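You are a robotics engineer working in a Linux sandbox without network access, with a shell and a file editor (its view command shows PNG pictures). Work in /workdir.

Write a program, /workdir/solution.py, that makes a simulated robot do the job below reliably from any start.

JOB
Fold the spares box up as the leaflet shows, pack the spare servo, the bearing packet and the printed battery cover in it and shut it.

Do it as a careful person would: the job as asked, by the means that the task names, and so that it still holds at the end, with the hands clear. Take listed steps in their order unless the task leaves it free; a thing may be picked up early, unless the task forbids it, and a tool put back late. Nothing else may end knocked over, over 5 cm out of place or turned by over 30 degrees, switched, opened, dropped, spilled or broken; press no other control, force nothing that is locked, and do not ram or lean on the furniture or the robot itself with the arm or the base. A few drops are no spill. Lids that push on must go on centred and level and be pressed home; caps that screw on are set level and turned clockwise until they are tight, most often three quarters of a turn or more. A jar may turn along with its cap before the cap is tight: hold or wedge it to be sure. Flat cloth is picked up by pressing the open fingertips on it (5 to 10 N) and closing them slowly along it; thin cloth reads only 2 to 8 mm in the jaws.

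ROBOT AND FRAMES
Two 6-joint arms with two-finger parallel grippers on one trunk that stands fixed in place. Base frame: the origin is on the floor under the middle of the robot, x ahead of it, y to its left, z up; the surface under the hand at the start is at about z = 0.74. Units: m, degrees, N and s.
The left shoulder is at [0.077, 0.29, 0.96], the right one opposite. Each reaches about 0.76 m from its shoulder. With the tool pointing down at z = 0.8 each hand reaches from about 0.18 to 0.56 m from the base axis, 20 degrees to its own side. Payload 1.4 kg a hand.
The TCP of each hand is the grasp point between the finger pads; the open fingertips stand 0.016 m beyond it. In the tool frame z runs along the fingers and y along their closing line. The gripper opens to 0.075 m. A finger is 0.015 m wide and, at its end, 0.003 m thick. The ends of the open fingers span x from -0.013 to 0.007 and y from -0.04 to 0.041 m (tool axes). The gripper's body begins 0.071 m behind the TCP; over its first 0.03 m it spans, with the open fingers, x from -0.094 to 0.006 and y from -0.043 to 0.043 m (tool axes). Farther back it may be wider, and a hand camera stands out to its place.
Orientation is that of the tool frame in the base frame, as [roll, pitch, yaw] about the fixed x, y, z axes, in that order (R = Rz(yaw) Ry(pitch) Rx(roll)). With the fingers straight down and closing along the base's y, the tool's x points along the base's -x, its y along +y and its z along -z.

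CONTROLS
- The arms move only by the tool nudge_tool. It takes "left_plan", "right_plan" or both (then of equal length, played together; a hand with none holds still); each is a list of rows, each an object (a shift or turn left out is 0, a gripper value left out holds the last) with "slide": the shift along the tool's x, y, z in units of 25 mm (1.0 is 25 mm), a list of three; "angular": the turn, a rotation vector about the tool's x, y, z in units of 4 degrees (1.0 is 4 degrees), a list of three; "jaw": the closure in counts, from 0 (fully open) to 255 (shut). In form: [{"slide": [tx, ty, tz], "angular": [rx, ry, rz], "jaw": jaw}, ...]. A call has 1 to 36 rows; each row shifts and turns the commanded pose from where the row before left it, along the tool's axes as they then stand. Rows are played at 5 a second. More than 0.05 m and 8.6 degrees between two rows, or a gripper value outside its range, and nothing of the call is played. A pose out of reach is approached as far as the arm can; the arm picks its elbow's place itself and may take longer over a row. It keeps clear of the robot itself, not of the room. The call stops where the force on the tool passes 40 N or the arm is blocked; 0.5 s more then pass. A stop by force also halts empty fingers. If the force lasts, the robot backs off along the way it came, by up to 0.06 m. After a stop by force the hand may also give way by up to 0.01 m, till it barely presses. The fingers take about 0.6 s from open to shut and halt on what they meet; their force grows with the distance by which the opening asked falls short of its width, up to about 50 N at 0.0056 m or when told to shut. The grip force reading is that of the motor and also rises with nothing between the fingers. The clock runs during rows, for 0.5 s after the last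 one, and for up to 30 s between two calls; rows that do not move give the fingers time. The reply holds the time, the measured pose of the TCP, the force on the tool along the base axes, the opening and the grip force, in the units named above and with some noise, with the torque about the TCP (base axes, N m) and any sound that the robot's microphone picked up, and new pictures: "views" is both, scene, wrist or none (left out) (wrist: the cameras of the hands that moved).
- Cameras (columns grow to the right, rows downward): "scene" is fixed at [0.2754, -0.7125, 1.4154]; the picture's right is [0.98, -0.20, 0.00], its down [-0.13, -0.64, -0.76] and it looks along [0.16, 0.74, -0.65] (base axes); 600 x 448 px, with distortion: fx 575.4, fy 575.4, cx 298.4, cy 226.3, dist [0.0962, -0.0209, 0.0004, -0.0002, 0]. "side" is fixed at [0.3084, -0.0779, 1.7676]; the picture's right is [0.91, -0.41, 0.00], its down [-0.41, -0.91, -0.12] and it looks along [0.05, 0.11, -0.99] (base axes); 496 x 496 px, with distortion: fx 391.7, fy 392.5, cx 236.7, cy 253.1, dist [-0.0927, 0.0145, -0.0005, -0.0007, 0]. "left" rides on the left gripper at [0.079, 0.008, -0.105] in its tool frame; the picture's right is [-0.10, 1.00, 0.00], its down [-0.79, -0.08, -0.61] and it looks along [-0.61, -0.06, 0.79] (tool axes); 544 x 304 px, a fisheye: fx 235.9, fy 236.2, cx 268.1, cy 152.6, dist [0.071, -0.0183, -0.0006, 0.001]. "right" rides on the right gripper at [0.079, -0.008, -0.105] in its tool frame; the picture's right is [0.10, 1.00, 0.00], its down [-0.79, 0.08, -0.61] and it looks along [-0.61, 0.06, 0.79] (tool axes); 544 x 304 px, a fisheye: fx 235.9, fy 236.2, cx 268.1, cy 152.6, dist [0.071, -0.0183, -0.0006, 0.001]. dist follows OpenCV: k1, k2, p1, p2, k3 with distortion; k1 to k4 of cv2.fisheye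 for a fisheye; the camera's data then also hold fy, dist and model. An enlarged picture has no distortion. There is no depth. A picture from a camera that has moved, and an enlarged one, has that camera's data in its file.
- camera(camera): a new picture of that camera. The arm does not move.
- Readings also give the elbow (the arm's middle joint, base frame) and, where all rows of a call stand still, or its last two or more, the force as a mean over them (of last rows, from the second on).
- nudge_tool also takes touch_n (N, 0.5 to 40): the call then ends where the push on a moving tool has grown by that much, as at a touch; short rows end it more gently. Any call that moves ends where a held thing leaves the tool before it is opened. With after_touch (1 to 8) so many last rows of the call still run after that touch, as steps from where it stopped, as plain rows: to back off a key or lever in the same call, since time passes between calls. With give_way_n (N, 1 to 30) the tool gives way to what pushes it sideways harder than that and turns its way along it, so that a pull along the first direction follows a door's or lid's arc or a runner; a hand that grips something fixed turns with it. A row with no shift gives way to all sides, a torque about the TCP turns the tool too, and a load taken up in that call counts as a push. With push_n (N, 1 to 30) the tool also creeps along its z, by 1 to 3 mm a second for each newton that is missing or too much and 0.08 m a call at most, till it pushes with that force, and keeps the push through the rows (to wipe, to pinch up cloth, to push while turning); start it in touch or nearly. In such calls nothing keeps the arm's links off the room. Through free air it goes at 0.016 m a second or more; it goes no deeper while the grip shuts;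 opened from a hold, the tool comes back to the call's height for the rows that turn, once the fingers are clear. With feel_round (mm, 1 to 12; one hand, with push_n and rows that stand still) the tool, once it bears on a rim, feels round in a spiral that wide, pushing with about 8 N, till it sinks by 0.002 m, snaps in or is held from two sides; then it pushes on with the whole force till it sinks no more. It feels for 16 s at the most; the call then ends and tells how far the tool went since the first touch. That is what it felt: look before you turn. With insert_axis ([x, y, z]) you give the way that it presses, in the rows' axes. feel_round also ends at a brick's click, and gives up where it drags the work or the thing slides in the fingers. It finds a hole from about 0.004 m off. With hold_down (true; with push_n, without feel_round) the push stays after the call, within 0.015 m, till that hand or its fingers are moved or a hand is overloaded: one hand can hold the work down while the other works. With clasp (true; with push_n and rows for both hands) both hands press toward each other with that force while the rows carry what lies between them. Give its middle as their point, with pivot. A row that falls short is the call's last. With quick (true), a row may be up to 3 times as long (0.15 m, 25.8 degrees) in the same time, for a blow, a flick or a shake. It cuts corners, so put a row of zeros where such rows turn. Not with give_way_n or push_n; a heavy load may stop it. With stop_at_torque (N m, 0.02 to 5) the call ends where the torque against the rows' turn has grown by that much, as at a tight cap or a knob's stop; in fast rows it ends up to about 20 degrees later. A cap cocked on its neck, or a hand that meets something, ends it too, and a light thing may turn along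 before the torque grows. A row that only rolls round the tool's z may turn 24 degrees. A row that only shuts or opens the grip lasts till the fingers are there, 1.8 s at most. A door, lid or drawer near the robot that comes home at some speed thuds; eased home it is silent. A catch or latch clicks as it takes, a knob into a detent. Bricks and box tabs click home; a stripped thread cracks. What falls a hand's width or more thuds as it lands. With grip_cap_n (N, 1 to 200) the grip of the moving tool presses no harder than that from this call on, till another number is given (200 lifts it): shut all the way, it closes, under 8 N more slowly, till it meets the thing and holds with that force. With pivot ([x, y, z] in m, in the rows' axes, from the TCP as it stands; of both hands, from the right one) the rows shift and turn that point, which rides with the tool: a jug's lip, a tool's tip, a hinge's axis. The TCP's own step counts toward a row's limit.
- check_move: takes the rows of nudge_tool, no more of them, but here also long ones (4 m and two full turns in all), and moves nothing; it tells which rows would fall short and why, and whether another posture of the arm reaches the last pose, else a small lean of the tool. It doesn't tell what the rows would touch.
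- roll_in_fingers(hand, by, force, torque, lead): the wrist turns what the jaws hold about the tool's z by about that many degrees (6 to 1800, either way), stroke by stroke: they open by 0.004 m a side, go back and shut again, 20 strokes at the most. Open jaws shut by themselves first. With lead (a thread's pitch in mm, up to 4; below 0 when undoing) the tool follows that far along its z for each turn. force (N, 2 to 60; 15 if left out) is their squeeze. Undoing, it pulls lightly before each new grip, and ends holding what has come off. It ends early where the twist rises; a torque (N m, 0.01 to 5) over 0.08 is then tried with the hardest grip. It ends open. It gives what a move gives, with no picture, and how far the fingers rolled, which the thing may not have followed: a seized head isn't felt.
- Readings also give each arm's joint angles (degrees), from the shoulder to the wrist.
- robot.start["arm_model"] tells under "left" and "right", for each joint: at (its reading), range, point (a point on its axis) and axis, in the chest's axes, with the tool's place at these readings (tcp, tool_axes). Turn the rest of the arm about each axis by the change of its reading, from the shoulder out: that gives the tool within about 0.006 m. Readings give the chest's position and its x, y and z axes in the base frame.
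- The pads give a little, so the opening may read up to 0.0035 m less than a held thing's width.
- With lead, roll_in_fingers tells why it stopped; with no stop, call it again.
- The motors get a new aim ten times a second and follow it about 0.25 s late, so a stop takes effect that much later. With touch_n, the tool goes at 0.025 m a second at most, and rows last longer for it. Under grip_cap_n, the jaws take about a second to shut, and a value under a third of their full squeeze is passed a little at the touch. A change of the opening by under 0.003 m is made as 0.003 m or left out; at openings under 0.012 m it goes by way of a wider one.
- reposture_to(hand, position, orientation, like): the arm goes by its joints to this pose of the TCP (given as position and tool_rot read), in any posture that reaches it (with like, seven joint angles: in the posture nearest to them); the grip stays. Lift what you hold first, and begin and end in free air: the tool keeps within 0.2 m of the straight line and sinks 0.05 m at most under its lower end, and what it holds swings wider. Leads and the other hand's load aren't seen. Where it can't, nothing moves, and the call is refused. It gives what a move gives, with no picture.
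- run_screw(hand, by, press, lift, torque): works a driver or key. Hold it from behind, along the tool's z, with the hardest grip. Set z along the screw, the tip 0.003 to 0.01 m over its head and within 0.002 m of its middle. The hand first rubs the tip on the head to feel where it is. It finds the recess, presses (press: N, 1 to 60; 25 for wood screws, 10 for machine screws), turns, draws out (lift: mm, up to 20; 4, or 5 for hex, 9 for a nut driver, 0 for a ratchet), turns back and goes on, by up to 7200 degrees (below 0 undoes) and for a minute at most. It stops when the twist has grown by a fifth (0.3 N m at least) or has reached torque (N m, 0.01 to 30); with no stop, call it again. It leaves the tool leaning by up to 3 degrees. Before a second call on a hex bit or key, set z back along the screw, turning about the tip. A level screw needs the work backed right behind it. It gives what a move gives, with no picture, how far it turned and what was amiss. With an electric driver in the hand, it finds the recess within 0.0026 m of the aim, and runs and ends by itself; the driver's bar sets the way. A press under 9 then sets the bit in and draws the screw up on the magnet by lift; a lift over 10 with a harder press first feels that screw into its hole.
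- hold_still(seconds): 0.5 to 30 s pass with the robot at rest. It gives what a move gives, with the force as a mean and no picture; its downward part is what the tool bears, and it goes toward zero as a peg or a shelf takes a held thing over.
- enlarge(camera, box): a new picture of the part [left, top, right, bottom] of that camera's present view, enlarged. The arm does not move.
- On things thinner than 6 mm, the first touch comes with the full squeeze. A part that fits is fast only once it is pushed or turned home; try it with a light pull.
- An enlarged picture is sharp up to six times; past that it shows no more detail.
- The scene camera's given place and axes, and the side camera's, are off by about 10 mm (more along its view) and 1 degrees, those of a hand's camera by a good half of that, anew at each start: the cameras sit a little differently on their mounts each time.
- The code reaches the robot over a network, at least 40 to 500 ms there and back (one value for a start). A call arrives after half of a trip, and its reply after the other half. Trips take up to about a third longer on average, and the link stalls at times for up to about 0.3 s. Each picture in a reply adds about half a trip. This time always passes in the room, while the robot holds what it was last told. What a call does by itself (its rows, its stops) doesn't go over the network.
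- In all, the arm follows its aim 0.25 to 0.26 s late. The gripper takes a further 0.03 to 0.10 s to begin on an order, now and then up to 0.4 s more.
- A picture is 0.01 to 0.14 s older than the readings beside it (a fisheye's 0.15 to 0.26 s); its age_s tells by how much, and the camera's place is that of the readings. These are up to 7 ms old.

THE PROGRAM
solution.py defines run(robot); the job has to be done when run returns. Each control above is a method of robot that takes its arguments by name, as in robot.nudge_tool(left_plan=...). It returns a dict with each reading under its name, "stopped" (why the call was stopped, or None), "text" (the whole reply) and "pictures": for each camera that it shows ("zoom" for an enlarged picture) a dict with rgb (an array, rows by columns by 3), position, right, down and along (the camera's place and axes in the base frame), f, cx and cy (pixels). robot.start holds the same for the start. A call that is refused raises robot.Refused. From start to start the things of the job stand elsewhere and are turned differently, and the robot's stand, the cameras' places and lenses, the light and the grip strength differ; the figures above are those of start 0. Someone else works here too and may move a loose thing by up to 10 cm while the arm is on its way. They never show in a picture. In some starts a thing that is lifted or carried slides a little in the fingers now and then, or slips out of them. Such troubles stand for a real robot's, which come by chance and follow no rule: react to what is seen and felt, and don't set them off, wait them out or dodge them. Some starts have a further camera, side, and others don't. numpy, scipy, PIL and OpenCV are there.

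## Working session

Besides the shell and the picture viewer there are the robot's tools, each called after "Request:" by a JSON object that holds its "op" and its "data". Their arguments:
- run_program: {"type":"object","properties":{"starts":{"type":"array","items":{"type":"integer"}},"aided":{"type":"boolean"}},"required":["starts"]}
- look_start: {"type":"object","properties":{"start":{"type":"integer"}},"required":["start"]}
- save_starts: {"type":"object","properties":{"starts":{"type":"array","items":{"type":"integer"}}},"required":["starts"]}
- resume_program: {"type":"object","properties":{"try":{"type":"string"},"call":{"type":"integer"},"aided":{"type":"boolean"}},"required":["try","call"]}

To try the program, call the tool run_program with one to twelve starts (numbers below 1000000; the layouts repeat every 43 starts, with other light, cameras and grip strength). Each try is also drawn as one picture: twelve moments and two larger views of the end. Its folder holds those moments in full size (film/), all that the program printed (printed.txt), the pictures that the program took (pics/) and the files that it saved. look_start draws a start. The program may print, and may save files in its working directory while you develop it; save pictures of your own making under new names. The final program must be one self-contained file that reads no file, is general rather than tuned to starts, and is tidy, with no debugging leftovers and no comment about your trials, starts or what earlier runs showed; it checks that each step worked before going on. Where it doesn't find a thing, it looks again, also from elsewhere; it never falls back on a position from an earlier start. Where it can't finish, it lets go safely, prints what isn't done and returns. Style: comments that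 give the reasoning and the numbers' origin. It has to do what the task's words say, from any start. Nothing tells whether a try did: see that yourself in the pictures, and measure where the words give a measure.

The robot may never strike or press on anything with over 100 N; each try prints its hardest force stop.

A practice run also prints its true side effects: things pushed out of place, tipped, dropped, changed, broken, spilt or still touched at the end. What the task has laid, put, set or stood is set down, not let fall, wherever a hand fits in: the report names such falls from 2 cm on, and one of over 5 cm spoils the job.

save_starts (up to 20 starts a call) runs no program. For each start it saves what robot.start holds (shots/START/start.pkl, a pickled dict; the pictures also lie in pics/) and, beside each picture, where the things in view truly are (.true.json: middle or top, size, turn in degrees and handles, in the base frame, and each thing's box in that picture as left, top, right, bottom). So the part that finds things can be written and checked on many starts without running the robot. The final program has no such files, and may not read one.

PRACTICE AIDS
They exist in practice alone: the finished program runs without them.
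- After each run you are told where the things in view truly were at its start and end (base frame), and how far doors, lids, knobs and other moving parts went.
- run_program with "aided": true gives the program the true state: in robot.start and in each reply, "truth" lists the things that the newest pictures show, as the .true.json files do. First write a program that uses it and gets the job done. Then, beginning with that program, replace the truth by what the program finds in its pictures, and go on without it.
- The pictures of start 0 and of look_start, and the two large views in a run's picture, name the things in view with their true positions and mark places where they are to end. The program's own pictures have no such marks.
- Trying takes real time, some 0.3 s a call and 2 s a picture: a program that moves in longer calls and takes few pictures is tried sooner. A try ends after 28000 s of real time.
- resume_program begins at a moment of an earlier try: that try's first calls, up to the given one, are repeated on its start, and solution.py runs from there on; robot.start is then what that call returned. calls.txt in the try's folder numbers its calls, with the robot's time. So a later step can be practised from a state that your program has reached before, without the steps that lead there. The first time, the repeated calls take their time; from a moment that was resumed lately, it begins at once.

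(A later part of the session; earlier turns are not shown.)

```bash
cd /workdir && sed -n 330,540p src/c_steps.py
```

```text
        if press:                        # the box slides a little with the hand that leans on it
            self.box = pose(p=(0, gap(arms[0].aim, arms[0].now)[1], 0)) @ self.box
        self.note('wall', *arms)

    def let_go(self, *arms, u=0, z=24, R=ASTRIDE, upright=89):
        self.move({arm: [self.on_wall(arm, upright, u, h, width, R) for h, width in ((z, 0), (z, 36), (z, 36), (z + 75, 36))]
                   for arm in arms})

    def carry(self, goal):
        """Slides the box to a new place by a side wall."""
        arm = max(self.arms, key=lambda arm: (self.angles[arm.name + ' side'] > 60, self.box[1, 3] * arm.side))
        self.grip_walls(arm, upright=90)
        self.move({arm: [goal @ inv(self.box) @ arm.aim]}, step=8, turn=3, rest=1)
        self.box = goal
        self.let_go(arm)

    def tip_over(self, arms, end, most, shift):
        """Tips the box, held by its side walls, onto its front or back wall (end -1 or 1) and
        back. That bends the wall's crease. The box is slid `shift` mm to keep the hands in reach."""
        held = {arm: inv(self.box) @ arm.aim for arm in arms}

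        def tipped(arm, angle):
            M = self.box @ pose(p=(shift * (1 - cos(angle)) / (1 - cos(most)), 0, 0)) \
                @ about((62 * end, 0, CARD / 2), Ry(angle * end))
            return Way(M @ held[arm], force=(0, 0, -angle / 23 / len(arms)))

        self.move({arm: [tipped(arm, a) for a in np.linspace(0, most, 19)] for arm in arms}, rest=2)
        self.note('tipped', *arms)
        self.move({arm: [tipped(arm, a) for a in np.linspace(most, 0, 16)] for arm in arms}, rest=1)

    def crease_front(self):
        self.grip_walls(*self.arms, upright=88)
        self.tip_over(self.arms, -1, 75, 457 - self.box[0, 3])
        self.let_go(*self.arms, upright=88)

    def crease_back(self):
        grip = dict(u=20, z=30, R=Ry(-54) @ DOWN, upright=90)
        arm = self.left if self.box[1, 3] > 0 else self.right
        self.grip_walls(arm, **grip)
        self.tip_over([arm], 1, 88, 250 - self.box[0, 3])
        self.let_go(arm, **grip)

    def roll_front(self, arm, v=-45):
        """One hand raises the front wall and rolls the inner wall over it till the tabs lock."""

        def far_tip(u, z, width, lean=0, tilt=20, yaw=90, push=(0, 0)):
            R = Ry(-lean) @ Rx(tilt) @ Rz(yaw) @ DOWN
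            return self.way(arm, (u, v, z), R, width, -width / 2, (push[0], 0, push[1]))

        def rolled(angle, radius):
            """The far finger leads the inner wall round; the near one backs the front wall."""
            s, c = sin(angle), cos(angle)
            u = -62 + 5 * sin(angle / 2) + radius * s - 2.3 * c
            z = 54.8 + 5 * cos(angle / 2) + radius * c + 2.3 * s
            push = min(40 + 4 * angle, 160) / radius
            width = u + 64 + 14 * np.clip((135 - angle) / 25, 0, 1)
            return far_tip(u, z, max(width, 0), np.interp(angle, (0, 120), (12, 0)), push=(push * max(c, 0), -push * s))

        self.grip_walls(self.other(arm), press=12)
        # Turned, the hand would meet the robot's stand, so it turns only as the wall comes up.
        self.move({arm: [far_tip(-178, 110, 0, 0, 10, 0), far_tip(-178, 52, 0, 0, 10, 0)]}, turn=7)
        self.note('before', arm)
        self.move({arm: [far_tip(-165, 52, 0, 6, 10, 0), far_tip(-148, 66, 0, 10, 15, 0), far_tip(-120, 88, 0, 12, 20, 45, (1, 0)),
                         far_tip(-88, 100, 0, 12, push=(1.5, 0)), rolled(0, 44)]}, step=7, turn=8)
        self.note('raised', arm)
        for first in range(0, 150, 30):
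            self.move({arm: [rolled(a, np.interp(a, (60, 150), (44, 38))) for a in first + vec(10, 20, 30)]}, step=4)
            self.note(f'roll {first + 30}', arm)
        self.move({arm: [far_tip(-49, 19, 16)]}, step=3, grip_cap_n=200)
        # A hard pinch brings the tabs over their slots; a light one then holds them there.
        self.move({arm: [far_tip(-60, 19, 0)]}, step=2, rest=3)
        self.note('shut', arm)
        self.let_go(self.other(arm))
        self.move({arm: [Way(arm.now, 0, (0, 0, -10))]}, rest=2, grip_cap_n=12)
        self.note('light', arm)
        self.seat_tabs(self.other(arm))
        self.move({arm: [Way(arm.now, 0), Way(width=30)]}, rest=2)
        self.move({arm: [raised(arm.aim, 80)]})
        self.park()

    def seat_tabs(self, arm):
        """Presses on the front wall's rolled edge, which drives the tabs home."""

        def above(z, v=-55, press=0):
            return self.way(arm, (-55, v, z), Rx(28) @ DOWN, 0, force=(0, 0, -press))

        self.travel({arm: [above(100), above(64)]})
        self.move({arm: [above(56), above(56, press=21)]}, step=3, rest=2)
        self.note('seated', arm)
        self.move({arm: [above(58), above(105, -85)]})

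    def crease_flap(self, arm):
        """One hand tips the box, the other gets a finger under the flap and bends it to 89
        degrees. It then rests at 45 and keeps the spring that later holds the lid shut."""
        holder = self.other(arm)

        def spatula(place, force=(0, 0, 0)):
            return self.way(arm, place, Rz(-25) @ Rx(65) @ DOWN, OPEN, -OPEN / 2, force)

        def behind(angle, push=0.0):
            c, s = cos(angle), sin(angle)
            radius, off = np.interp(angle, (20, 90), (36, 30)), np.interp(angle, (20, 45, 90), (11, 18, 16))
            return spatula((232.5 + radius * c + off * s, -50, radius * s - off * c), (-push * s, 0.3 * push, push * (c + 0.5)))

        self.grip_walls(holder)
        upright = holder.aim
        self.move({holder: [self.box @ about((-62, 0, 0), Ry(-7)) @ inv(self.box) @ upright]}, turn=3)
        self.travel({arm: [spatula((230, -130, 90)), spatula((252, -100, 12))]})
        self.move({arm: [spatula((272, -50, 5))]}, step=8, rest=1)
        self.note('under', arm)
        self.move({holder: [upright]}, turn=3)
        self.let_go(holder, upright=90)
        self.hold(holder, 160, -30, lean=5, width=30)
        for angle in (40, 55, 65, 72, 79):
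            self.move({arm: [behind(angle, 2)]}, step=5, rest=2)
        self.note('flap most', arm)
        self.move({arm: [behind(45), spatula((262, -105, 25)), spatula((240, -130, 90))]}, step=14)
        self.unhold(holder)

    def on_lid(self, arm, rise, press=0):
        """Shut fingers on the lid's outer face, the lid `rise` degrees above shut."""
        c, s = cos(rise), sin(rise)
        off, radius = 2.5 + 4.5 * s, np.interp(rise, (45, 80), (86, 100))
        R = Rz(np.interp(rise, (60, 90), (15, 5))) @ Rx(np.interp(rise, (0, 40), (40, 60))) @ DOWN
        return self.way(arm, (62 - radius * c + off * s, -58, 54.8 + radius * s + off * c), R,
                        force=(-np.interp(rise, (30, 50), (0, 1)), 0, -press - np.interp(rise, (0, 60, 90), (2, 1.5, 0))))

    def swing_lid(self, arm):
        """One hand backs the front wall, or the box would slide, while the other brings the back
        wall up and the lid over, till the wings are inside."""
        holder, lid = self.other(arm), self.angles['lid']

        def brace(u, z, v=58):
            return self.way(holder, (u, v, z), Ry(-42) @ Rx(14) @ Rz(90) @ DOWN, 0)

        def under(back, v=-58):
            radius, angle = np.interp(back, (17, 60), (92, 96)), back + lid
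            return self.way(arm, (62 + 54 * cos(back) + radius * cos(angle), v, 54 * sin(back) + radius * sin(angle)),
                            Rz(np.interp(angle, (45, 90), (-20, 5))) @ Rx(60) @ DOWN, 0)

        self.travel({holder: [brace(-70, 120, -60), brace(-73, 75), brace(-73, 46)]})
        self.move({holder: [brace(-66, 46)]}, step=3, rest=1)
        self.note('held', holder)
        first = max(self.angles['back'] - 14, 5)
        self.travel({arm: [under(max(first, 40), -150)]})
        self.move({arm: [under(first, -115)]}, step=12, turn=7)
        self.move({arm: [under(a) for a in np.linspace(first, 75, 8)]}, step=8)
        self.note('chain', arm, holder)
        self.move({arm: [self.on_lid(arm, a) for a in np.linspace(max(87 - lid, 38), 38, 8)]}, step=6)
        self.note('over', arm, holder)
        self.move({holder: [brace(-74, 46), brace(-74, 50, -105), brace(-78, 125, -110)]})
        self.move({arm: [self.on_lid(arm, 34)]}, step=6)
        self.note('down', arm)

    def tuck_flap(self, arm, v=25):
        """One hand takes the corner of lid and flap between its open fingers and bends the flap
        in behind the front wall, against the other hand as a post. That one then shuts the lid.
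        The lid springs open unless one of them bears on it all the time."""
        backer = self.other(arm)

        def along(a):
            return vec(-cos(a), 0, sin(a))

        def on_flap(rise, bend, off=0.0, width=36):
            push = -2.2 * np.clip((bend - rest) / (90 - rest), 0, 1) * along(rise - bend + 90)
            place = vec(63, v, 54.8) + 116.5 * along(rise) + 33 * along(rise - bend) + (4 + off) * along(rise - bend + 90)
            return self.way(arm, place, FORWARD, width, width / 2, push)

        def post(u, z=44, push=0):
            return self.way(backer, (u, -v, z), Rz(15) @ Rx(45) @ DOWN, 0, force=(-push, 0, 0))

        def is_inside():
            """Outside, the flap stands out in front of the box at about 45 degrees."""
            self.measure(self.over_box([arm], 0), ['lid', 'flap'])
            return self.angles['flap'] > 72

        self.angles.update(back=88, lid=60)
        for _ in range(4):
            if is_inside():
                break
            rest = min(self.angles['flap'], 55)
            self.move({backer: [self.on_lid(backer, 34)]}, step=4)
            self.move({arm: [self.way(arm, (-75, -40, 155), FORWARD, 36), on_flap(31, rest, 15)]}, turn=7)
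            self.move({arm: [on_flap(31, rest)]}, step=4, rest=1)
            self.tell('touch', arm)
            self.move({backer: [self.on_lid(backer, a, -2) for a in (38, 48)], arm: [on_flap(31, rest + 10)] * 2}, step=5)
            self.move({backer: [post(70, 125), post(92, 80), post(86)]}, turn=7)
            self.move({backer: [post(73)]}, step=3, rest=1)
            self.tell('backed', arm)
            # The flap's end clears the wall from 101 degrees on; past 120 it would lose its spring.
            for rise, bend, width in ((32, 75, 36), (33, 92, 36), (32, 103, 36), (28, 106, 34), (23, 101, 28)):
                self.move({arm: [on_flap(rise, bend, width=width)], backer: [post(73, push=1)]}, step=3, rest=1)
                self.tell(f'{rise} {bend}', arm)
            self.move({backer: [post(82), post(80, 80), self.on_lid(backer, 36, -2)]}, step=15)
            self.move({backer: [self.on_lid(backer, 17)]}, step=4, rest=1)
            self.tell('on lid', arm)
            self.move({arm: [arm.aim @ pose(p=(0, 0, -25)), self.way(arm, (-85, -30, 130), FORWARD)]}, step=10)
            self.angles.update(lid=76, flap=96)
        self.move({backer: [self.on_lid(backer, rise, press) for rise, press in ((10, 0), (4, 1), (2, 1))]}, step=3, rest=2)
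        self.tell('pressed', arm)
        self.move({backer: [self.on_lid(backer, rise, -2) for rise in (3, 10, 30)]}, step=5)
        self.travel({backer: [raised(backer.aim, 40)]})
        self.park()
```

```bash
cd /workdir && cat src/d_job.py
```

```text
# --------------------------------------------------------------------- items

class Packer(Worker):
    """Finds, shifts and packs the items."""

    def arm_for(self, M):
        return self.left if M[1, 3] > self.line else self.right

    def room_for(self, item):
        """The cells in which nothing stands but this item."""
        others = [outline for other in self.items if other is not item for outline in other.outlines(other.pose)]
        return self.unblocked & ~BENCH.grow(BENCH.draw(others), 4)

    def grip_on(self, M, turn, lean=0):
        """The pose of the nearer hand on an item that lies at M, its wrist least rolled."""
        facing = self.arm_for(M).facing(M[:3, 3])
        yaw = (yaw_of(M) + turn - facing + 90) % 180 - 90 + facing
        return pose(Rz(yaw) @ Ry(-lean) @ DOWN, (*M[:2, 3], TABLE + 5 + lean / 10))

    def finger_places(self, item, M, turn):
        """What the fingers, 16 mm wider than the item, take up at the height of its top."""
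        return [laid(self.grip_on(M, turn), oblong(28, 7, -7, s * (item.widths[turn] / 2 + 11))) for s in (1, -1)]

    def meets_card(self, grip, width):
        """Whether a hand would come within 8 mm of a raised panel; sizes as in hand_solids."""
        rims = np.concatenate([apply(inv(grip) @ self.box @ M, RIM_POINT[RIM_OWNER == k])
                               for k, M in enumerate(fold(self.angles).values())])
        x, y, up = rims[:, 0], np.abs(rims[:, 1]), -rims[:, 2]
        fingers = (x > -14 - 0.9 * up) & (x < 14) & (y < np.minimum(width / 2 + 19 + 0.3 * up, 60))
        return np.any((up > 12) & np.where(up < 75, fingers, (np.abs(x) < 108) & (y < 60)))

    def can_grip(self, arm, item, turn, lean=0):
        grip = self.grip_on(item.pose, turn, lean)
        return not BENCH.meets(~self.room_for(item), self.finger_places(item, item.pose, turn)) \
            and not self.meets_card(grip, item.widths[turn]) and self.reaches(arm, grip)

    def pointing(self, arm, points, back=0):
        """Poses, as upright as the arm allows, whose fingers point at the points from `back` mm.
        A steep hand near the table is rolled, or its camera would touch down first."""
        for tilt in (0, 15, -15, 28, -28, 38, 48, 56):
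            R = Rz(arm.facing(points[0])) @ Ry(-tilt) @ Rz(90 * arm.side * (tilt > 30 and not back)) @ DOWN
            poses = [pose(R, point - R[:, 2] * back) for point in points]
            if all(self.reaches(arm, M) for M in poses):
                return poses
        raise Stopped('out of reach')

    def find(self, item):
        """Looks at an item from close by, and all over the table where it is not seen there.
        Returns the arm that is to handle it."""
        for ahead in (0, 50, -30, None):
            arm = self.arm_for(item.pose)
            self.park(self.other(arm))
            pictures = self.view_from({arm: self.pointing(arm, [item.pose[:3, 3]], 125)[0]})
            near = self.table & (np.linalg.norm(BENCH.points - item.pose[:2, 3], axis=2) < 150)
            if not locate(item, self.mark_card(pictures), near, 0.5):
                if ahead is not None:
                    locate(item, self.mark_card(self.survey(ahead)), self.table)
            elif arm is self.arm_for(item.pose) or self.is_packed(item):
                self.told(item)
                return arm
        raise Failed(f'the {item.name} was not found')

    def card_cells(self):
        """The cells over which some part of the box stands."""
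        return BENCH.draw([laid(self.box @ M, PANELS[name][3]) for name, M in fold(self.angles).items()])

    def spot(self, arm, item, yaws, regions, nearest=240, farthest=450, slid=False):
        """A near pose to which an item can be carried or slid in a straight line and from which it
        can be taken up again, or None. Each region is worth a detour of 60 mm over the next.

        Nearer than x = 240 a turned hand meets the stand; 450 mm is an upright hand's reach."""
        taken = BENCH.grow(~self.room_for(item), 6 * slid)
        grips = BENCH.draw([place for other in self.items if other is not item
                            for place in self.finger_places(other, other.pose, other.turn)])
        here = item.outlines(item.pose)[0]
        blocked = ~BENCH.grow(self.unblocked | BENCH.draw([here]), 12)
        if slid:                         # it would push the card or another item along
            blocked |= BENCH.grow(self.card_cells() | ~self.room_for(item), 4) & ~BENCH.grow(BENCH.draw([here]), 8)
        handy = (BENCH.points[..., 0] > nearest) & (np.linalg.norm(BENCH.points - arm.points[0, :2], axis=2) < farthest) \
            & (np.linalg.norm(BENCH.points - item.pose[:2, 3], axis=2) > 25 * slid)
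        choices = []
        for rank, region in enumerate(regions):
            barred = BENCH.grow(taken | grips | ~region | ~self.table, 4)
            for place in BENCH.points[::2, ::2][(handy & ~BENCH.grow(barred, 15))[::2, ::2]]:
                choices.append((np.linalg.norm(place - item.pose[:2, 3]) + 60 * rank, place, barred))
        for (_, place, barred), yaw in product(sorted(choices, key=lambda choice: choice[0]), yaws):
            M = on_table(*place, yaw)
            if self.arm_for(M) is arm and not BENCH.meets(barred, item.outlines(M)) \
                    and not BENCH.meets(taken, self.finger_places(item, M, item.turn)) \
                    and not BENCH.meets(blocked, [np.r_[here, item.outlines(M)[0]]]) \
                    and not any(self.meets_card(self.grip_on(M, turn), width) for turn, width in item.widths.items()):
                return M
        return None

    def draw(self, arm, item, regions):
        """Slides an item that can't be gripped where it lies, under a fingertip, to where it can."""
        for farthest in (450, 510, 640):
            goal = self.spot(arm, item, [yaw_of(item.pose)], [*regions, self.table], farthest=farthest, slid=True)
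            if goal is not None:
                self.note(f'draw {item.name} {item.pose[:2, 3]} -> {goal[:2, 3]}')
                ends = [apply(M, (0, 0, item.size[2])) for M in (item.pose, goal)]
                self.slide({arm: self.pointing(arm, np.linspace(*ends, 5))}, 7)
                item.pose = goal
                return

    def take(self, arm, item, turn, lean=0):
        grip = self.grip_on(item.pose, turn, lean)
        self.travel({arm: [Way(raised(grip, z), item.widths[turn] + 16) for z in (70, 30)]}, rest=1, grip_cap_n=200)
        self.move({arm: [grip]}, step=5, rest=1)
        self.move({arm: [Way(width=0)]}, rest=5, grip_cap_n=15)
        self.note('grip', arm)
        if arm.width < 15:
            raise Stopped('the grip has missed')

    def bring(self, arm, goal, height):
        """Carries what a hand holds to the goal, over things `height` mm high, and sets it down."""
        over = [pose(M[:3, :3], (*M[:2, 3], TABLE + height + 15)) for M in (arm.aim, goal)]
        # Half way the hand faces straight out, so that the wrist never turns the long way round.
        between = (over[0][:3, 3] + over[1][:3, 3]) / 2
        if np.linalg.norm(gap(*over)[3:]) > 100 or arm.solve(over[1], arm.aim_q)[0][5] * arm.aim_q[5] < -2500:
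            over.insert(1, pose(Rz(arm.facing(between)) @ DOWN, between))
        over[-1] = goal @ pose(p=(0, 0, -(over[-1][2, 3] - goal[2, 3])))
        try:
            self.move({arm: over[:1]}, step=12)
            self.move({arm: over[1:]}, rest=1)
            self.move({arm: [goal @ pose(p=(0, 0, -12))]}, step=8)
            self.move({arm: [goal]}, step=3, rest=1)
        except Stopped:
            if arm.width > 15:           # still held: it is set down where the hand is
                with suppress(Stopped):
                    self.move({arm: [pose(arm.aim[:3, :3], (*arm.aim[:2, 3], goal[2, 3]))]}, step=3, touch_n=8)
            raise
        self.note('set down', arm)
        self.move({arm: [Way(width=arm.width + 7)]}, rest=3)
        self.move({arm: [goal @ pose(p=(0, 0, -90))]}, step=12)

    def shift(self, item, *regions):
        """Moves an item to the nearest place in the regions. A leaning hand reaches farther."""
        arm = self.find(item)
        if self.is_packed(item):
            return
        for lean, turn in product((0, 12, 24, 34), item.widths):
            if self.can_grip(arm, item, turn, lean):
                goal = self.spot(arm, item, (0, 90), regions, 240 + 3 * lean)
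                if goal is None:
                    return
                self.note(f'shift {item.name} {item.pose[:2, 3]} -> {goal[:2, 3]} lean {lean}')
                self.take(arm, item, turn, lean)
                self.bring(arm, self.grip_on(goal, turn, lean), 19)
                item.pose = goal
                break
        else:
            self.draw(arm, item, regions)
        self.find(item)

    def pack(self, item):
        """Lays an item into the box. Beside a wall the hand leans 10 degrees, to clear it."""
        arm = self.find(item)
        if self.is_packed(item):
            return
        if not self.can_grip(arm, item, item.turn):
            return self.shift(item, ~self.needed)
        self.take(arm, item, item.turn)
        lean = 10 * np.sign(item.slot)
        self.bring(arm, self.box @ tips(3, item.slot, 6 + 0.4 * abs(lean), Rx(lean) @ Rz(-item.turn * arm.side) @ DOWN), 64)
        item.pose = self.box @ pose(p=(3, item.slot, 0))
        self.find(item)


# ----------------------------------------------------------------------- job

class Job(Folder, Packer):

    def attempt(self, what, done, action, check=None, tries=3):
        """Repeats an action, and the look that checks it, till it is done."""
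        for _ in range(tries):
            if done():
                return
            for step in filter(None, (action, check)):
                try:
                    step()
                except Stopped:
                    self.back_off()
        if not done():
            raise Failed(what)

    def choose_line(self):
        """Maps the table and chooses the y along which the box is folded: the hands need 160 mm
        on each side of it, and the items 70 mm more."""
        pictures, missing = [], self.items
        around = np.linalg.norm(BENCH.points - self.box[:2, 3], axis=2) < 360
        for ahead in (0, 50, -30):
            pictures += self.mark_card(self.survey(ahead))
            missing = [item for item in self.items if not locate(item, pictures, around, 0.62)]
            if not missing:
                break
        else:
            raise Failed(f'the {missing[0].name} was not found')
        self.table = free_table(pictures, self.box, self.items)
        x, y = np.moveaxis(BENCH.points, 2, 0)
        taken = y[~self.table & (x > 330) & (x < 560)]
        self.line = min(range(-80, 21, 5), key=lambda line: np.sum(np.abs(taken - line + 4) < 226) + abs(line))
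        beside = np.abs(y[0] - self.line) < 220
        edge = np.percentile(x[:, 0][self.table[:, beside].argmax(0)], 70)
        self.table &= x > edge - 6       # the blank may overhang the table's front edge
        self.unblocked = self.table | (x < edge + 12)
        # The card's own sweep, the fingers at the sides and wings, and the hand under the flap.
        self.needed = BENCH.draw([oblong(*size, x, self.line + v) for *size, x, v in (
            (550, 292, 385, 0), (60, 320, 347, 0), (50, 300, 485, 0), (150, 205, 555, -102))])

    def clear(self, area, *regions):
        """Moves the items that are in an area into one of the regions; True if there were any."""

        def out(item):
            outlines = item.outlines(item.pose)
            return self.is_packed(item) or not BENCH.meets(area, outlines) \
                or any(not BENCH.meets(~region, outlines) for region in regions)

        in_the_way = [item for item in self.items if not out(item)]
        for item in in_the_way:
            self.attempt(f'the {item.name} is in the way', lambda: out(item), lambda: self.shift(item, *regions), tries=5)
        if in_the_way:
            self.park()
            self.look()
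        return bool(in_the_way)

    def place_box(self, x, yaw=0):
        """Brings the box onto the line, turned by yaw, with no item in the way."""
        goal = on_table(x, self.line, yaw)

        def placed():
            off = gap(self.box, goal)
            return abs(off[0]) < 10 and abs(off[1]) < 14 and abs(off[5]) < 4

        def slide():
            if max(self.angles['left side'], self.angles['right side']) > 60:
                return self.carry(goal)
            # Items in the blank's path are moved aside or, for want of room, ride on its middle.
            path = BENCH.grow(BENCH.draw([outline for M in route(self.box, goal) for outline in blank_outlines(M)]), 5)
            deck = BENCH.draw([laid(self.box, oblong(250, 170, 105))])
            self.clear(path, ~path & ~self.needed, ~path, deck)
            riders = {item: inv(self.box) @ item.pose for item in self.items if BENCH.meets(deck, item.outlines(item.pose))}
            self.drag(route(self.box, goal))
            for item, M in riders.items():
                item.pose = self.box @ M

        self.attempt('the box could not be put straight', placed, slide, self.look, 4)
        self.clear(self.needed, ~self.needed)

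    def crease(self, x, action, least, expected, u=0, yaw=0):
        """Folds with the box at x till the creases stand at {name: least degrees}. The action
        is expected to leave {name: degrees}; all of those are then measured."""

        def act():
            self.place_box(x, yaw)
            action()
            self.angles.update(expected)

        self.attempt(f'the {" and ".join(least)} did not stay folded',
                     lambda: all(self.angles[name] >= angle for name, angle in least.items()),
                     act, lambda: self.look(*expected, u=u))

    def fold_box(self):
        left, right = self.arms
        for arm in (right, left):
            side, front, back = (f'{arm.name} {part}' for part in ('side', 'front ear', 'back ear'))
            self.crease(335, lambda: self.fold_side(arm), {side: 74}, {side: 84, front: -30, back: -30})
        self.save('sides')
        for arm, end, action in ((left, 'back', self.fold_back_ear), (right, 'back', self.fold_back_ear),
                                 (right, 'front', self.fold_front_ear), (left, 'front', self.fold_front_ear)):
            ear = f'{arm.name} {end} ear'
            self.crease(335 if end == 'back' else 374, lambda: action(arm), {ear: 78}, {ear: 89, arm.name + ' side': 80})
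        self.save('ears')
        self.crease(378, self.crease_front, {'front': 22}, {'front': 35, 'left side': 84, 'right side': 84}, -40)
        self.save('tipped')
        self.crease(378, lambda: self.roll_front(right), {'front': 80, 'inner': 70},
                    {'front': 90, 'top': 90, 'inner': 90, 'left side': 90, 'right side': 90}, -20)
        for arm in self.arms:
            if self.clicks < 2:          # each of the two tabs clicks as it goes home
                self.seat_tabs(arm)
                self.park(arm)
        self.save('front')
        # Flap and wings are creased while the lid still lies on the table, which backs it.
        # The lid points to the middle between the shoulders, so that both hands reach its wings.
        yaw = -self.line / 9
        swept = [oblong(380, 215, 100), oblong(130, 300, 175), oblong(150, 205, 260, -102)]
        self.needed = BENCH.draw([laid(on_table(295, self.line, yaw), outline) for outline in swept])
        self.clear(self.needed, ~self.needed)
        self.crease(295, lambda: self.crease_flap(right), {'flap': 30}, {'flap': 45}, 170, yaw)
        self.save('flap')
        for arm in (right, left):
            wing = arm.name + ' wing'
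            self.crease(295, lambda: self.fold_wing(arm), {wing: 84}, {wing: 93}, 150, yaw)
        self.save('wings')
        # The box is now narrow and may come nearer to the middle, where both hands reach into it.
        self.line -= np.clip(self.line, -40, 40)
        self.needed = BENCH.draw([oblong(450, 210, 425, self.line)]) | BENCH.grow(self.card_cells(), 20)
        # Far items are fetched now, before the lid stands in the arm's way.
        far = np.min([np.linalg.norm(BENCH.points - arm.points[0, :2], axis=2) for arm in self.arms], 0) > 560
        self.clear(self.needed | far, ~self.needed & ~far)
        self.crease(378, self.crease_back, {'back': 22}, {'back': 30}, 60)
        self.save('open')

    def pack_box(self):

        def check():
            self.park()
            self.look('back', u=20)

        for item in self.items:
            self.attempt(f'the {item.name} is not in the box', lambda: self.is_packed(item),
                         lambda: self.pack(item), check, 6)
        self.save('packed')

    def shut_box(self):

        def shut():
            self.swing_lid(self.right)
            self.tuck_flap(self.left)

        self.crease(378, shut, {'back': 80, 'lid': 80}, {'back': 88, 'lid': 91, 'flap': 85})
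        self.save('shut')
```

```bash
cd /workdir && cat src/b3_fit.py src/z_dev.py dev/x17.py dev/x20.py; cat lp; cat dev/ed.py
```

```text
# ------------------------------------------------------- the box's state, seen

CORNERS_OF = [vec([(*p, CARD / 2) for p in panel[3]]) for panel in PANELS.values()]


class TopView:
    """A picture redrawn on the table's plane, where the box's edges are straight lines."""

    def __init__(self, picture, grid):
        self.grid, self.eye = grid, picture.pose[:3, 3]
        pixels = picture.pixels(apply(inv(picture.pose), grid.room(0)))
        warmth, green, bright, _ = np.moveaxis(picture.at(pixels), 2, 0)
        shown = cv2.erode(picture.at(pixels, 1 - picture.hand), np.ones((5, 5))) > 0.99
        # Strong colours (the items, the floor) and black tell nothing of what lies behind them.
        plain = shown & (bright > 25) & (np.abs(green) < 0.07) & (np.abs(warmth - 0.08) < 0.24)
        lit = warmth[plain & (bright > 60)]
        middle = np.median(lit[lit < np.percentile(lit, 20) + 0.06]) + 0.075 if len(lit) else 0
        tan = green[plain & (bright > 60) & (warmth > middle)]
        plain &= (warmth < middle) | (green > (np.percentile(tan, 70) if len(tan) else 0) - 0.04)
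        self.card = (np.clip((warmth - middle) / 0.04, -1, 1) * plain).astype(np.float32)
        # Squared, a gradient no longer tells light from dark, only the way an edge runs.
        gx, gy = np.gradient(cv2.GaussianBlur(np.log(bright + 10), (0, 0), 0.6), grid.cell)
        edge = (gx + 1j * gy) ** 2 / (gx ** 2 + gy ** 2 + EPS ** 2) * shown
        self.edge = cv2.GaussianBlur(edge.real, (0, 0), SIG) + 1j * cv2.GaussianBlur(edge.imag, (0, 0), SIG)

    def cells(self, points):
        """Where points appear, as (row, column)."""
        d = points - self.eye
        flat = self.eye[:2] + d[:, :2] * ((TABLE - self.eye[2]) / np.minimum(d[:, 2], -20))[:, None]
        return (flat - self.grid.origin) / self.grid.cell

    def draw(self, outlines):
        """The number, counted from 1, of the panel that is seen in each cell; far ones go first."""
        labels = np.zeros(self.grid.shape, np.uint8)
        middles = vec([outline.mean(0) for outline in outlines])
        for k in np.argsort(2 * middles[:, 2] - np.linalg.norm(middles - self.eye, axis=1)):
            polygon = (self.cells(outlines[k])[:, ::-1] * 16).astype(np.int32)
            cv2.fillConvexPoly(labels, polygon, int(k + 1), shift=4)
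        return labels

    def agreement(self, outlines, rims, ends):
        """The card-coloured area less the grey area within the outlines, in mm2, plus WEIGHT mm2 for
        each mm of their visible rims that runs along an edge in the picture."""
        labels = self.draw(outlines)
        area = cv2.mean(self.card, labels)[0] * cv2.countNonZero(labels) * self.grid.cell ** 2
        at = self.cells(rims)
        along = (self.cells(ends) - at) @ (1, 1j) * self.grid.cell
        i, j = np.clip(at.round().astype(int), 1, np.subtract(self.grid.shape, 2)).T
        seen = np.any([labels[i + a, j + b] == RIM_OWNER + 1 for a, b in ((0, 0), (1, 0), (-1, 0), (0, 1), (0, -1))], 0)
        # Rims that appear in one line share its edge.
        _, line, count = np.unique((i // 3 * 1000 + j // 3) * seen, return_inverse=True, return_counts=True)
        fit = -(self.edge[i, j] * along.conj() ** 2).real / (np.abs(along) + 1e-6)
        return area + WEIGHT * np.sum(fit * seen / count[line])

    def misfit(self, outlines):
        """The share of the cells within 15 mm of the box's outline that have the wrong colour."""
        inner = self.draw(outlines) > 0
        band = self.grid.grow(inner, 15) & self.grid.grow(~inner, 15)
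        votes = (self.card * np.where(inner, 1, -1))[band]
        return (np.sum(np.maximum(-votes, 0)) + 100) / (np.sum(np.abs(votes)) + 100)


EPS, SIG, WEIGHT = 0.04, 1.0, 8.0


def fit_box(pictures, box, angles, doubted):
    """Fits the box's pose and its creases' angles to pictures. The doubted creases are tried
    over their whole range. Returns the pose, the angles and the misfit (0 to 1)."""
    grid = Grid(apply(box, (50, 0, 0))[:2], vec(330, 260), 1.5)
    views = [TopView(picture, grid) for picture in pictures]

    def placed(state):
        # The two creases of the front wall's rolled edge bend alike.
        poses = on_table(state['x'], state['y'], state['yaw']) @ vec(list(fold({**state, 'top': state['inner']}).values()))
        return poses, [apply(M, corners) for M, corners in zip(poses, CORNERS_OF)]

    def score(state):
        poses, outlines = placed(state)
        M = poses[RIM_OWNER]
        rims, along = (np.einsum('nij,nj->ni', M[:, :3, :3], a) for a in (RIM_POINT, RIM_ALONG))
        rims += M[:, :3, 3]
        # Where the pictures tell nothing, an angle stays as expected.
        return sum(view.agreement(outlines, rims, rims + along) for view in views) \
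            - 2 * sum(abs(state[name] - angles[name]) for name in angles)

    def settle(state, names, steps):
        top = score(state)
        for step in steps:
            moved = True
            while moved:
                moved = False
                for name, sign in product(names, (1, -1)):
                    trial = {**state, name: state[name] + sign * step * UNITS.get(name, 1.5)}
                    value = score(trial)
                    if value > top:
                        state, top, moved = trial, value, True
        return state

    def scan(state, names):
        choices = [np.arange(-48 if 'ear' in name else 0, 125 if len(names) == 1 else 96, 4 if len(names) == 1 else 9)
                   for name in names]
        return max([state, *({**state, **dict(zip(names, values))} for values in product(*choices))], key=score)

    place = ['x', 'y', 'yaw']
    pairs = [pair for pair in (('front', 'inner'), ('back', 'lid')) if set(pair) <= set(doubted)]
    groups = pairs + [(name,) for name in doubted if name != 'top' and not any(name in pair for pair in pairs)]
    free = place + [name for group in groups for name in group]
    free += [name for name in ('left side', 'right side') if angles[name] > 45 and name not in free]
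    state = settle({'x': box[0, 3], 'y': box[1, 3], 'yaw': yaw_of(box), **angles}, place, (32, 12, 4, 2))
    for _ in range(2):
        for group in groups:
            state = scan(state, group)
        state = settle(state, free, (4, 1.5, 0.6))
    state['top'] = state['inner']
    return (on_table(state['x'], state['y'], state['yaw']), {name: state[name] for name in angles},
            np.mean([view.misfit(placed(state)[1]) for view in views]))


UNITS = {'x': 1, 'y': 1, 'yaw': 0.4}
RIM_ALONG = np.cross(RIM_NORMAL, (0, 0, 5))

# ---- dev harness
import builtins, pickle, time, traceback
np.set_printoptions(precision=1, suppress=True, linewidth=200)
_log=open('log.txt','a')
def print(*a,**k): builtins.print(*a,**k,file=_log); _log.flush()
SHORT={'left side':'Ls','right side':'Rs','left front ear':'Lfe','right front ear':'Rfe','left back ear':'Lbe','right back ear':'Rbe','front wall':'fr','wall top':'top','inner wall':'in','back wall':'bk','lid':'lid','left lid wing':'Lw','right lid wing':'Rw','lid flap':'fl'}
NAME={'front wall':'front','wall top':'top','inner wall':'inner','back wall':'back','left lid wing':'left wing','right lid wing':'right wing','lid flap':'flap'}
SH2={NAME.get(k,k):v for k,v in SHORT.items()}
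_row=Arm.row
def _checked(self,target,wrench,o):
    q,miss=self.solve(target,self.aim_q); w=self.__dict__.setdefault('worst',[0,180])
    w[0]=max(w[0],miss); w[1]=min(w[1],q[2]); return _row(self,target,wrench,o)
Arm.row=_checked
SHOTS=[]; JOB=[]
_pinit=Picture.__init__
def _rec(self,data,arm=None):
    _pinit(self,data,arm)
    if arm and JOB:
        j=JOB[0]; SHOTS.append(dict(data=data,arm=arm.name,q=arm.q,reading=arm.reading,width=arm.width,call=j.calls,tag=j.__dict__.get('tag'),truth=dict(j.truth),fresh=set(j.fresh),box=j.box,angles=dict(j.angles),X=j.X))
Picture.__init__=_rec
class Dev(Job):
    calls=0; X=np.eye(4); quiet=()
    def call(self,control,**k):
        r=super().call(control,**k); self.calls+=1; self.absorb(r)
        for a in self.arms:
            w=a.__dict__.pop('worst',None)
            if w and (w[0]>1.5 or w[1]<36): print(f'   REACH {self.calls} {a.name} miss {w[0]:.0f} elbow {w[1]:.0f} q{a.q.round()}')
        ex=[l for l in r.get('text','').split('\n') if not l.startswith(('t:','left_','right_','chest','left joints','right joints','stops so far','stopped'))]
        if (ex and control not in('enlarge','camera','check_move')) or r.get('stopped'): print('   NOTE',self.calls,(r.get('stopped') or '')[:90],' '.join(ex).replace('approached as far as the arm can','')[:150])
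        return r
    def absorb(self,r):
        if 'truth' in r:
            self.fresh=set()
            for t in r['truth'] or []: self.truth[t['name']]=t; self.fresh.add(t['name'])
    def true_box(self):
        t=self.truth['spares box']; yaw=t['yaw']+90
        s=self.truth.get('spares box right side') or self.truth.get('spares box left side')
        for n,sg in (('right',-1),('left',1)):
            if f'spares box {n} side' in self.fresh:
                a=vec(self.truth[f'spares box {n} side']['axis'])*sg; y2=np.degrees(np.arctan2(a[1],a[0])); yaw=(yaw+y2)/2 if abs(yaw-y2)<2 else yaw; break
        return self.X@on_table(t['centre'][0]*1e3,t['centre'][1]*1e3,yaw)
    def true_angles(self):
        return {NAME.get(n[11:],n[11:]):t['now'] for n,t in self.truth.items() if n.startswith('spares box ') and 'now' in t}
    def cheat(self): self.box=self.true_box(); self.angles={**self.angles,**self.true_angles()}
    def told(self,item):
        n={'battery cover':'printed battery cover','servo':'spare servo'}.get(item.name,item.name); t=self.truth.get(n)
        if t:
            T=self.X@on_table(*vec(t['centre'][:2])*1e3,t['yaw']+(90 if n[0]=='p' else 0)); d=gap(T,item.pose)
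            print(f"{self.calls} {item.name.split()[-1]} {item.pose[:2,3].round()} {yaw_of(item.pose):.0f} s{item.score:.2f} e{d[:2].round()}{(d[5]+90)%180-90:.0f}"+(f" t{t['tilt']}" if t['tilt']>5 else ''))
    def tell(self,tag,arm):
        t=self.true_angles()
        if 'flap' not in t: return
        M=fold(t)['flap']; P,Q=(apply(inv(self.true_box())@arm.now,(0,s*arm.width/2,0)) for s in (-1,1)); p=apply(inv(M),P)
        self.note(f"{tag} r{p[0]-232.5:.0f} off{-p[2]:.0f} end{apply(M,(279,0,0))[[0,2]].round()} P{P[[0,2]].round()} Q{Q[[0,2]].round()}")
    def back_off(self): print('   BACK OFF',[l.split(', in ')[-1] for l in traceback.format_exc().split('\n') if ', in ' in l][-3:-1],traceback.format_exc().strip().split('\n')[-1][19:50]); super().back_off()
    def note(self,tag,*arms,doubted=None):
        s=f'{self.calls} {tag}'; self.tag=tag; B=self.box
        if doubted is not None:
            t=self.true_angles(); s+=''.join(f" {SH2[n]}={self.angles[n]:.0f}"+(f"({t[n]:.0f})" if abs(t.get(n,self.angles[n])-self.angles[n])>4 else '') for n in doubted if n!='top')+' ;'
        if 'spares box' in self.truth:
            B=self.true_box(); t=self.truth['spares box']; last=self.__dict__.setdefault('last',{})
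            for n,e in sorted(self.truth.items()):
                if n.startswith('spares') and n[11:] in SHORT and n in self.fresh and abs(e['now']-last.get(n,0))>(0.7 if abs(e['now'])<5 else 2.5):
                    s+=f" {SHORT[n[11:]]}{e['now']:.0f}"; last[n]=e['now']
            d=gap(self.box,B)[[0,1,5]]
            if np.abs(d).max()>1.9: s+=f" db{d.round()}"
            if t['tilt']>1: s+=f" t{t['tilt']}"
        for a in arms:
            M=inv(B)@a.now; lag=gap(a.now,a.aim)[:3]
            s+=f" |{a.name[0].upper()}{M[:3,3].round()}"+(f" lag{lag.round()}" if np.abs(lag).max()>4 else '')+f" w{a.width:.0f} F{a.force.round()}"
        print(s)
    def snap(self,where=(0,0,30),half=110,cam='scene'):
        c=Picture(self.cams[cam]); u,v=c.pixels(apply(inv(c.pose),apply(self.box,where))); H,W=c.rgb.shape[:2]; hv=half*H/W
        u=np.clip(u,half,W-half); v=np.clip(v,hv,H-hv)
        self.call('enlarge',camera=cam,box=[int(u-half),int(v-hv),int(u+half),int(v+hv)])
    def save(self,tag):
        d={k:v for k,v in self.__dict__.items() if k not in('robot','left','right','arms','reply')}
        d['items']=[i.__dict__ for i in self.items]
        pickle.dump((d,self.left.__dict__,self.right.__dict__),open(f'ck_{tag}.pkl','wb'))
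        print(f'== {tag} {self.calls} t={self.reply.get("t")}')
def begin(robot,ck=None):
    if ck is None:
        j=Dev(robot); j.truth={}; j.fresh=set(); j.absorb(robot.start); j.cams=dict(robot.start['pictures']); JOB.append(j); return j
    d,l,r=pickle.load(open(ck,'rb')); j=Dev.__new__(Dev); j.__dict__.update(d); j.items=list_items(); [i.__dict__.update(e) for i,e in zip(j.items,d['items'])]; j.robot=robot; j.reply=robot.start
    j.left,j.right=Arm.__new__(Arm),Arm.__new__(Arm); j.left.__dict__.update(l); j.right.__dict__.update(r); j.arms=(j.left,j.right)
    j.absorb(robot.start); JOB.append(j)
    for c in ('left','right','side','scene'):
        if c in j.cams: j.call('camera',camera=c)
    j.calls=d['calls']+len(j.cams); j.note('resumed')
    return j
def run(robot):
    t0=time.time()
    try: experiment(robot)
    except Failed as e: print('FAILED',e)
    except Exception: print(traceback.format_exc())
    print('real',round(time.time()-t0))
    if SHOTS: pickle.dump((SHOTS,[a.__dict__ for a in JOB[0].arms]),open('dump.pkl','wb'))
def experiment(robot):
    j=begin(robot); j.learn_arms()
    if j.truth: j.X=j.box@inv(j.true_box())
    j.choose_line(); print('line',j.line)
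    for it in j.items: j.told(it)
    j.save('cal'); j.place_box(335); j.save('placed')
    j.fold_box(); j.pack_box(); j.shut_box(); print('DONE')
def experiment(robot):
    j=begin(robot,'/workdir/runs/064_start0/ck_tipped.pkl')
    def ok(arm,E):
        A=raised(E,80); rows=[as_row(tool_step(a,b)) for a,b in ((arm.sent,A),(A,E))]
        return 'fall short' not in robot.check_move(**{arm.name+'_plan':rows})['text']
    def least(arm,f,lo,hi):
        while hi-lo>5:
            m=(lo+hi)/2
            if ok(arm,f(m)): hi=m
            else: lo=m
        return round(hi)
    for z,lean,tilt,yaw in ((52,0,10,0),(52,6,10,0),(66,10,15,0),(77,11,18,22),(88,12,20,45),(94,12,20,70)):
        R=Ry(-lean)@Rx(tilt)@Rz(yaw)@DOWN
        print(z,lean,tilt,yaw,least(j.right,lambda x:tips(x,-45,740+z,R),130,258))
    j.fold_box(); j.pack_box(); j.shut_box(); j.call('hold_still',seconds=10); j.look(); print('DONE')
#!/bin/sh
# problems only: ./lp [context] [run number]
n=${2:-$(ls -d runs/* | tail -1 | sed 's/runs\///;s/_.*//')}
for x in runs/${n}_*; do echo "# $x $(grep -c stroke $x/log.txt) strokes, $(grep -c LOOK $x/log.txt) looks, $(grep '^==' $x/log.txt | awk '{printf "%s:%s ",$2,$3}')"
sed -e "s/  */ /g" -e "s/\.\([] ]\)/\1/g" -e "s/-0\([] ]\)/0\1/g" -e 's/\[ /[/g' $x/log.txt | grep -E -B${1:-1} "NOTE|BACK|FAILED|DONE|Error|REACH.*miss ([5-9]|[0-9][0-9])|^real" | grep -v '^--' | cut -c1-150 | head -${3:-24}; done
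def sub(f,a,b):
    f='/workdir/src/'+f+'.py'; s=open(f).read(); assert s.count(a)==1,(f,a,s.count(a)); open(f,'w').write(s.replace(a,b))
def between(f,a,b,new):
    f='/workdir/src/'+f+'.py'; s=open(f).read(); i=s.index(a); j=s.index(b,i) if b else len(s); open(f,'w').write(s[:i]+new+s[j:])
A,B,B2,B3,C,D,Z='a_base','b_vision','b2_table','b3_fit','c_steps','d_job','z_dev'
```

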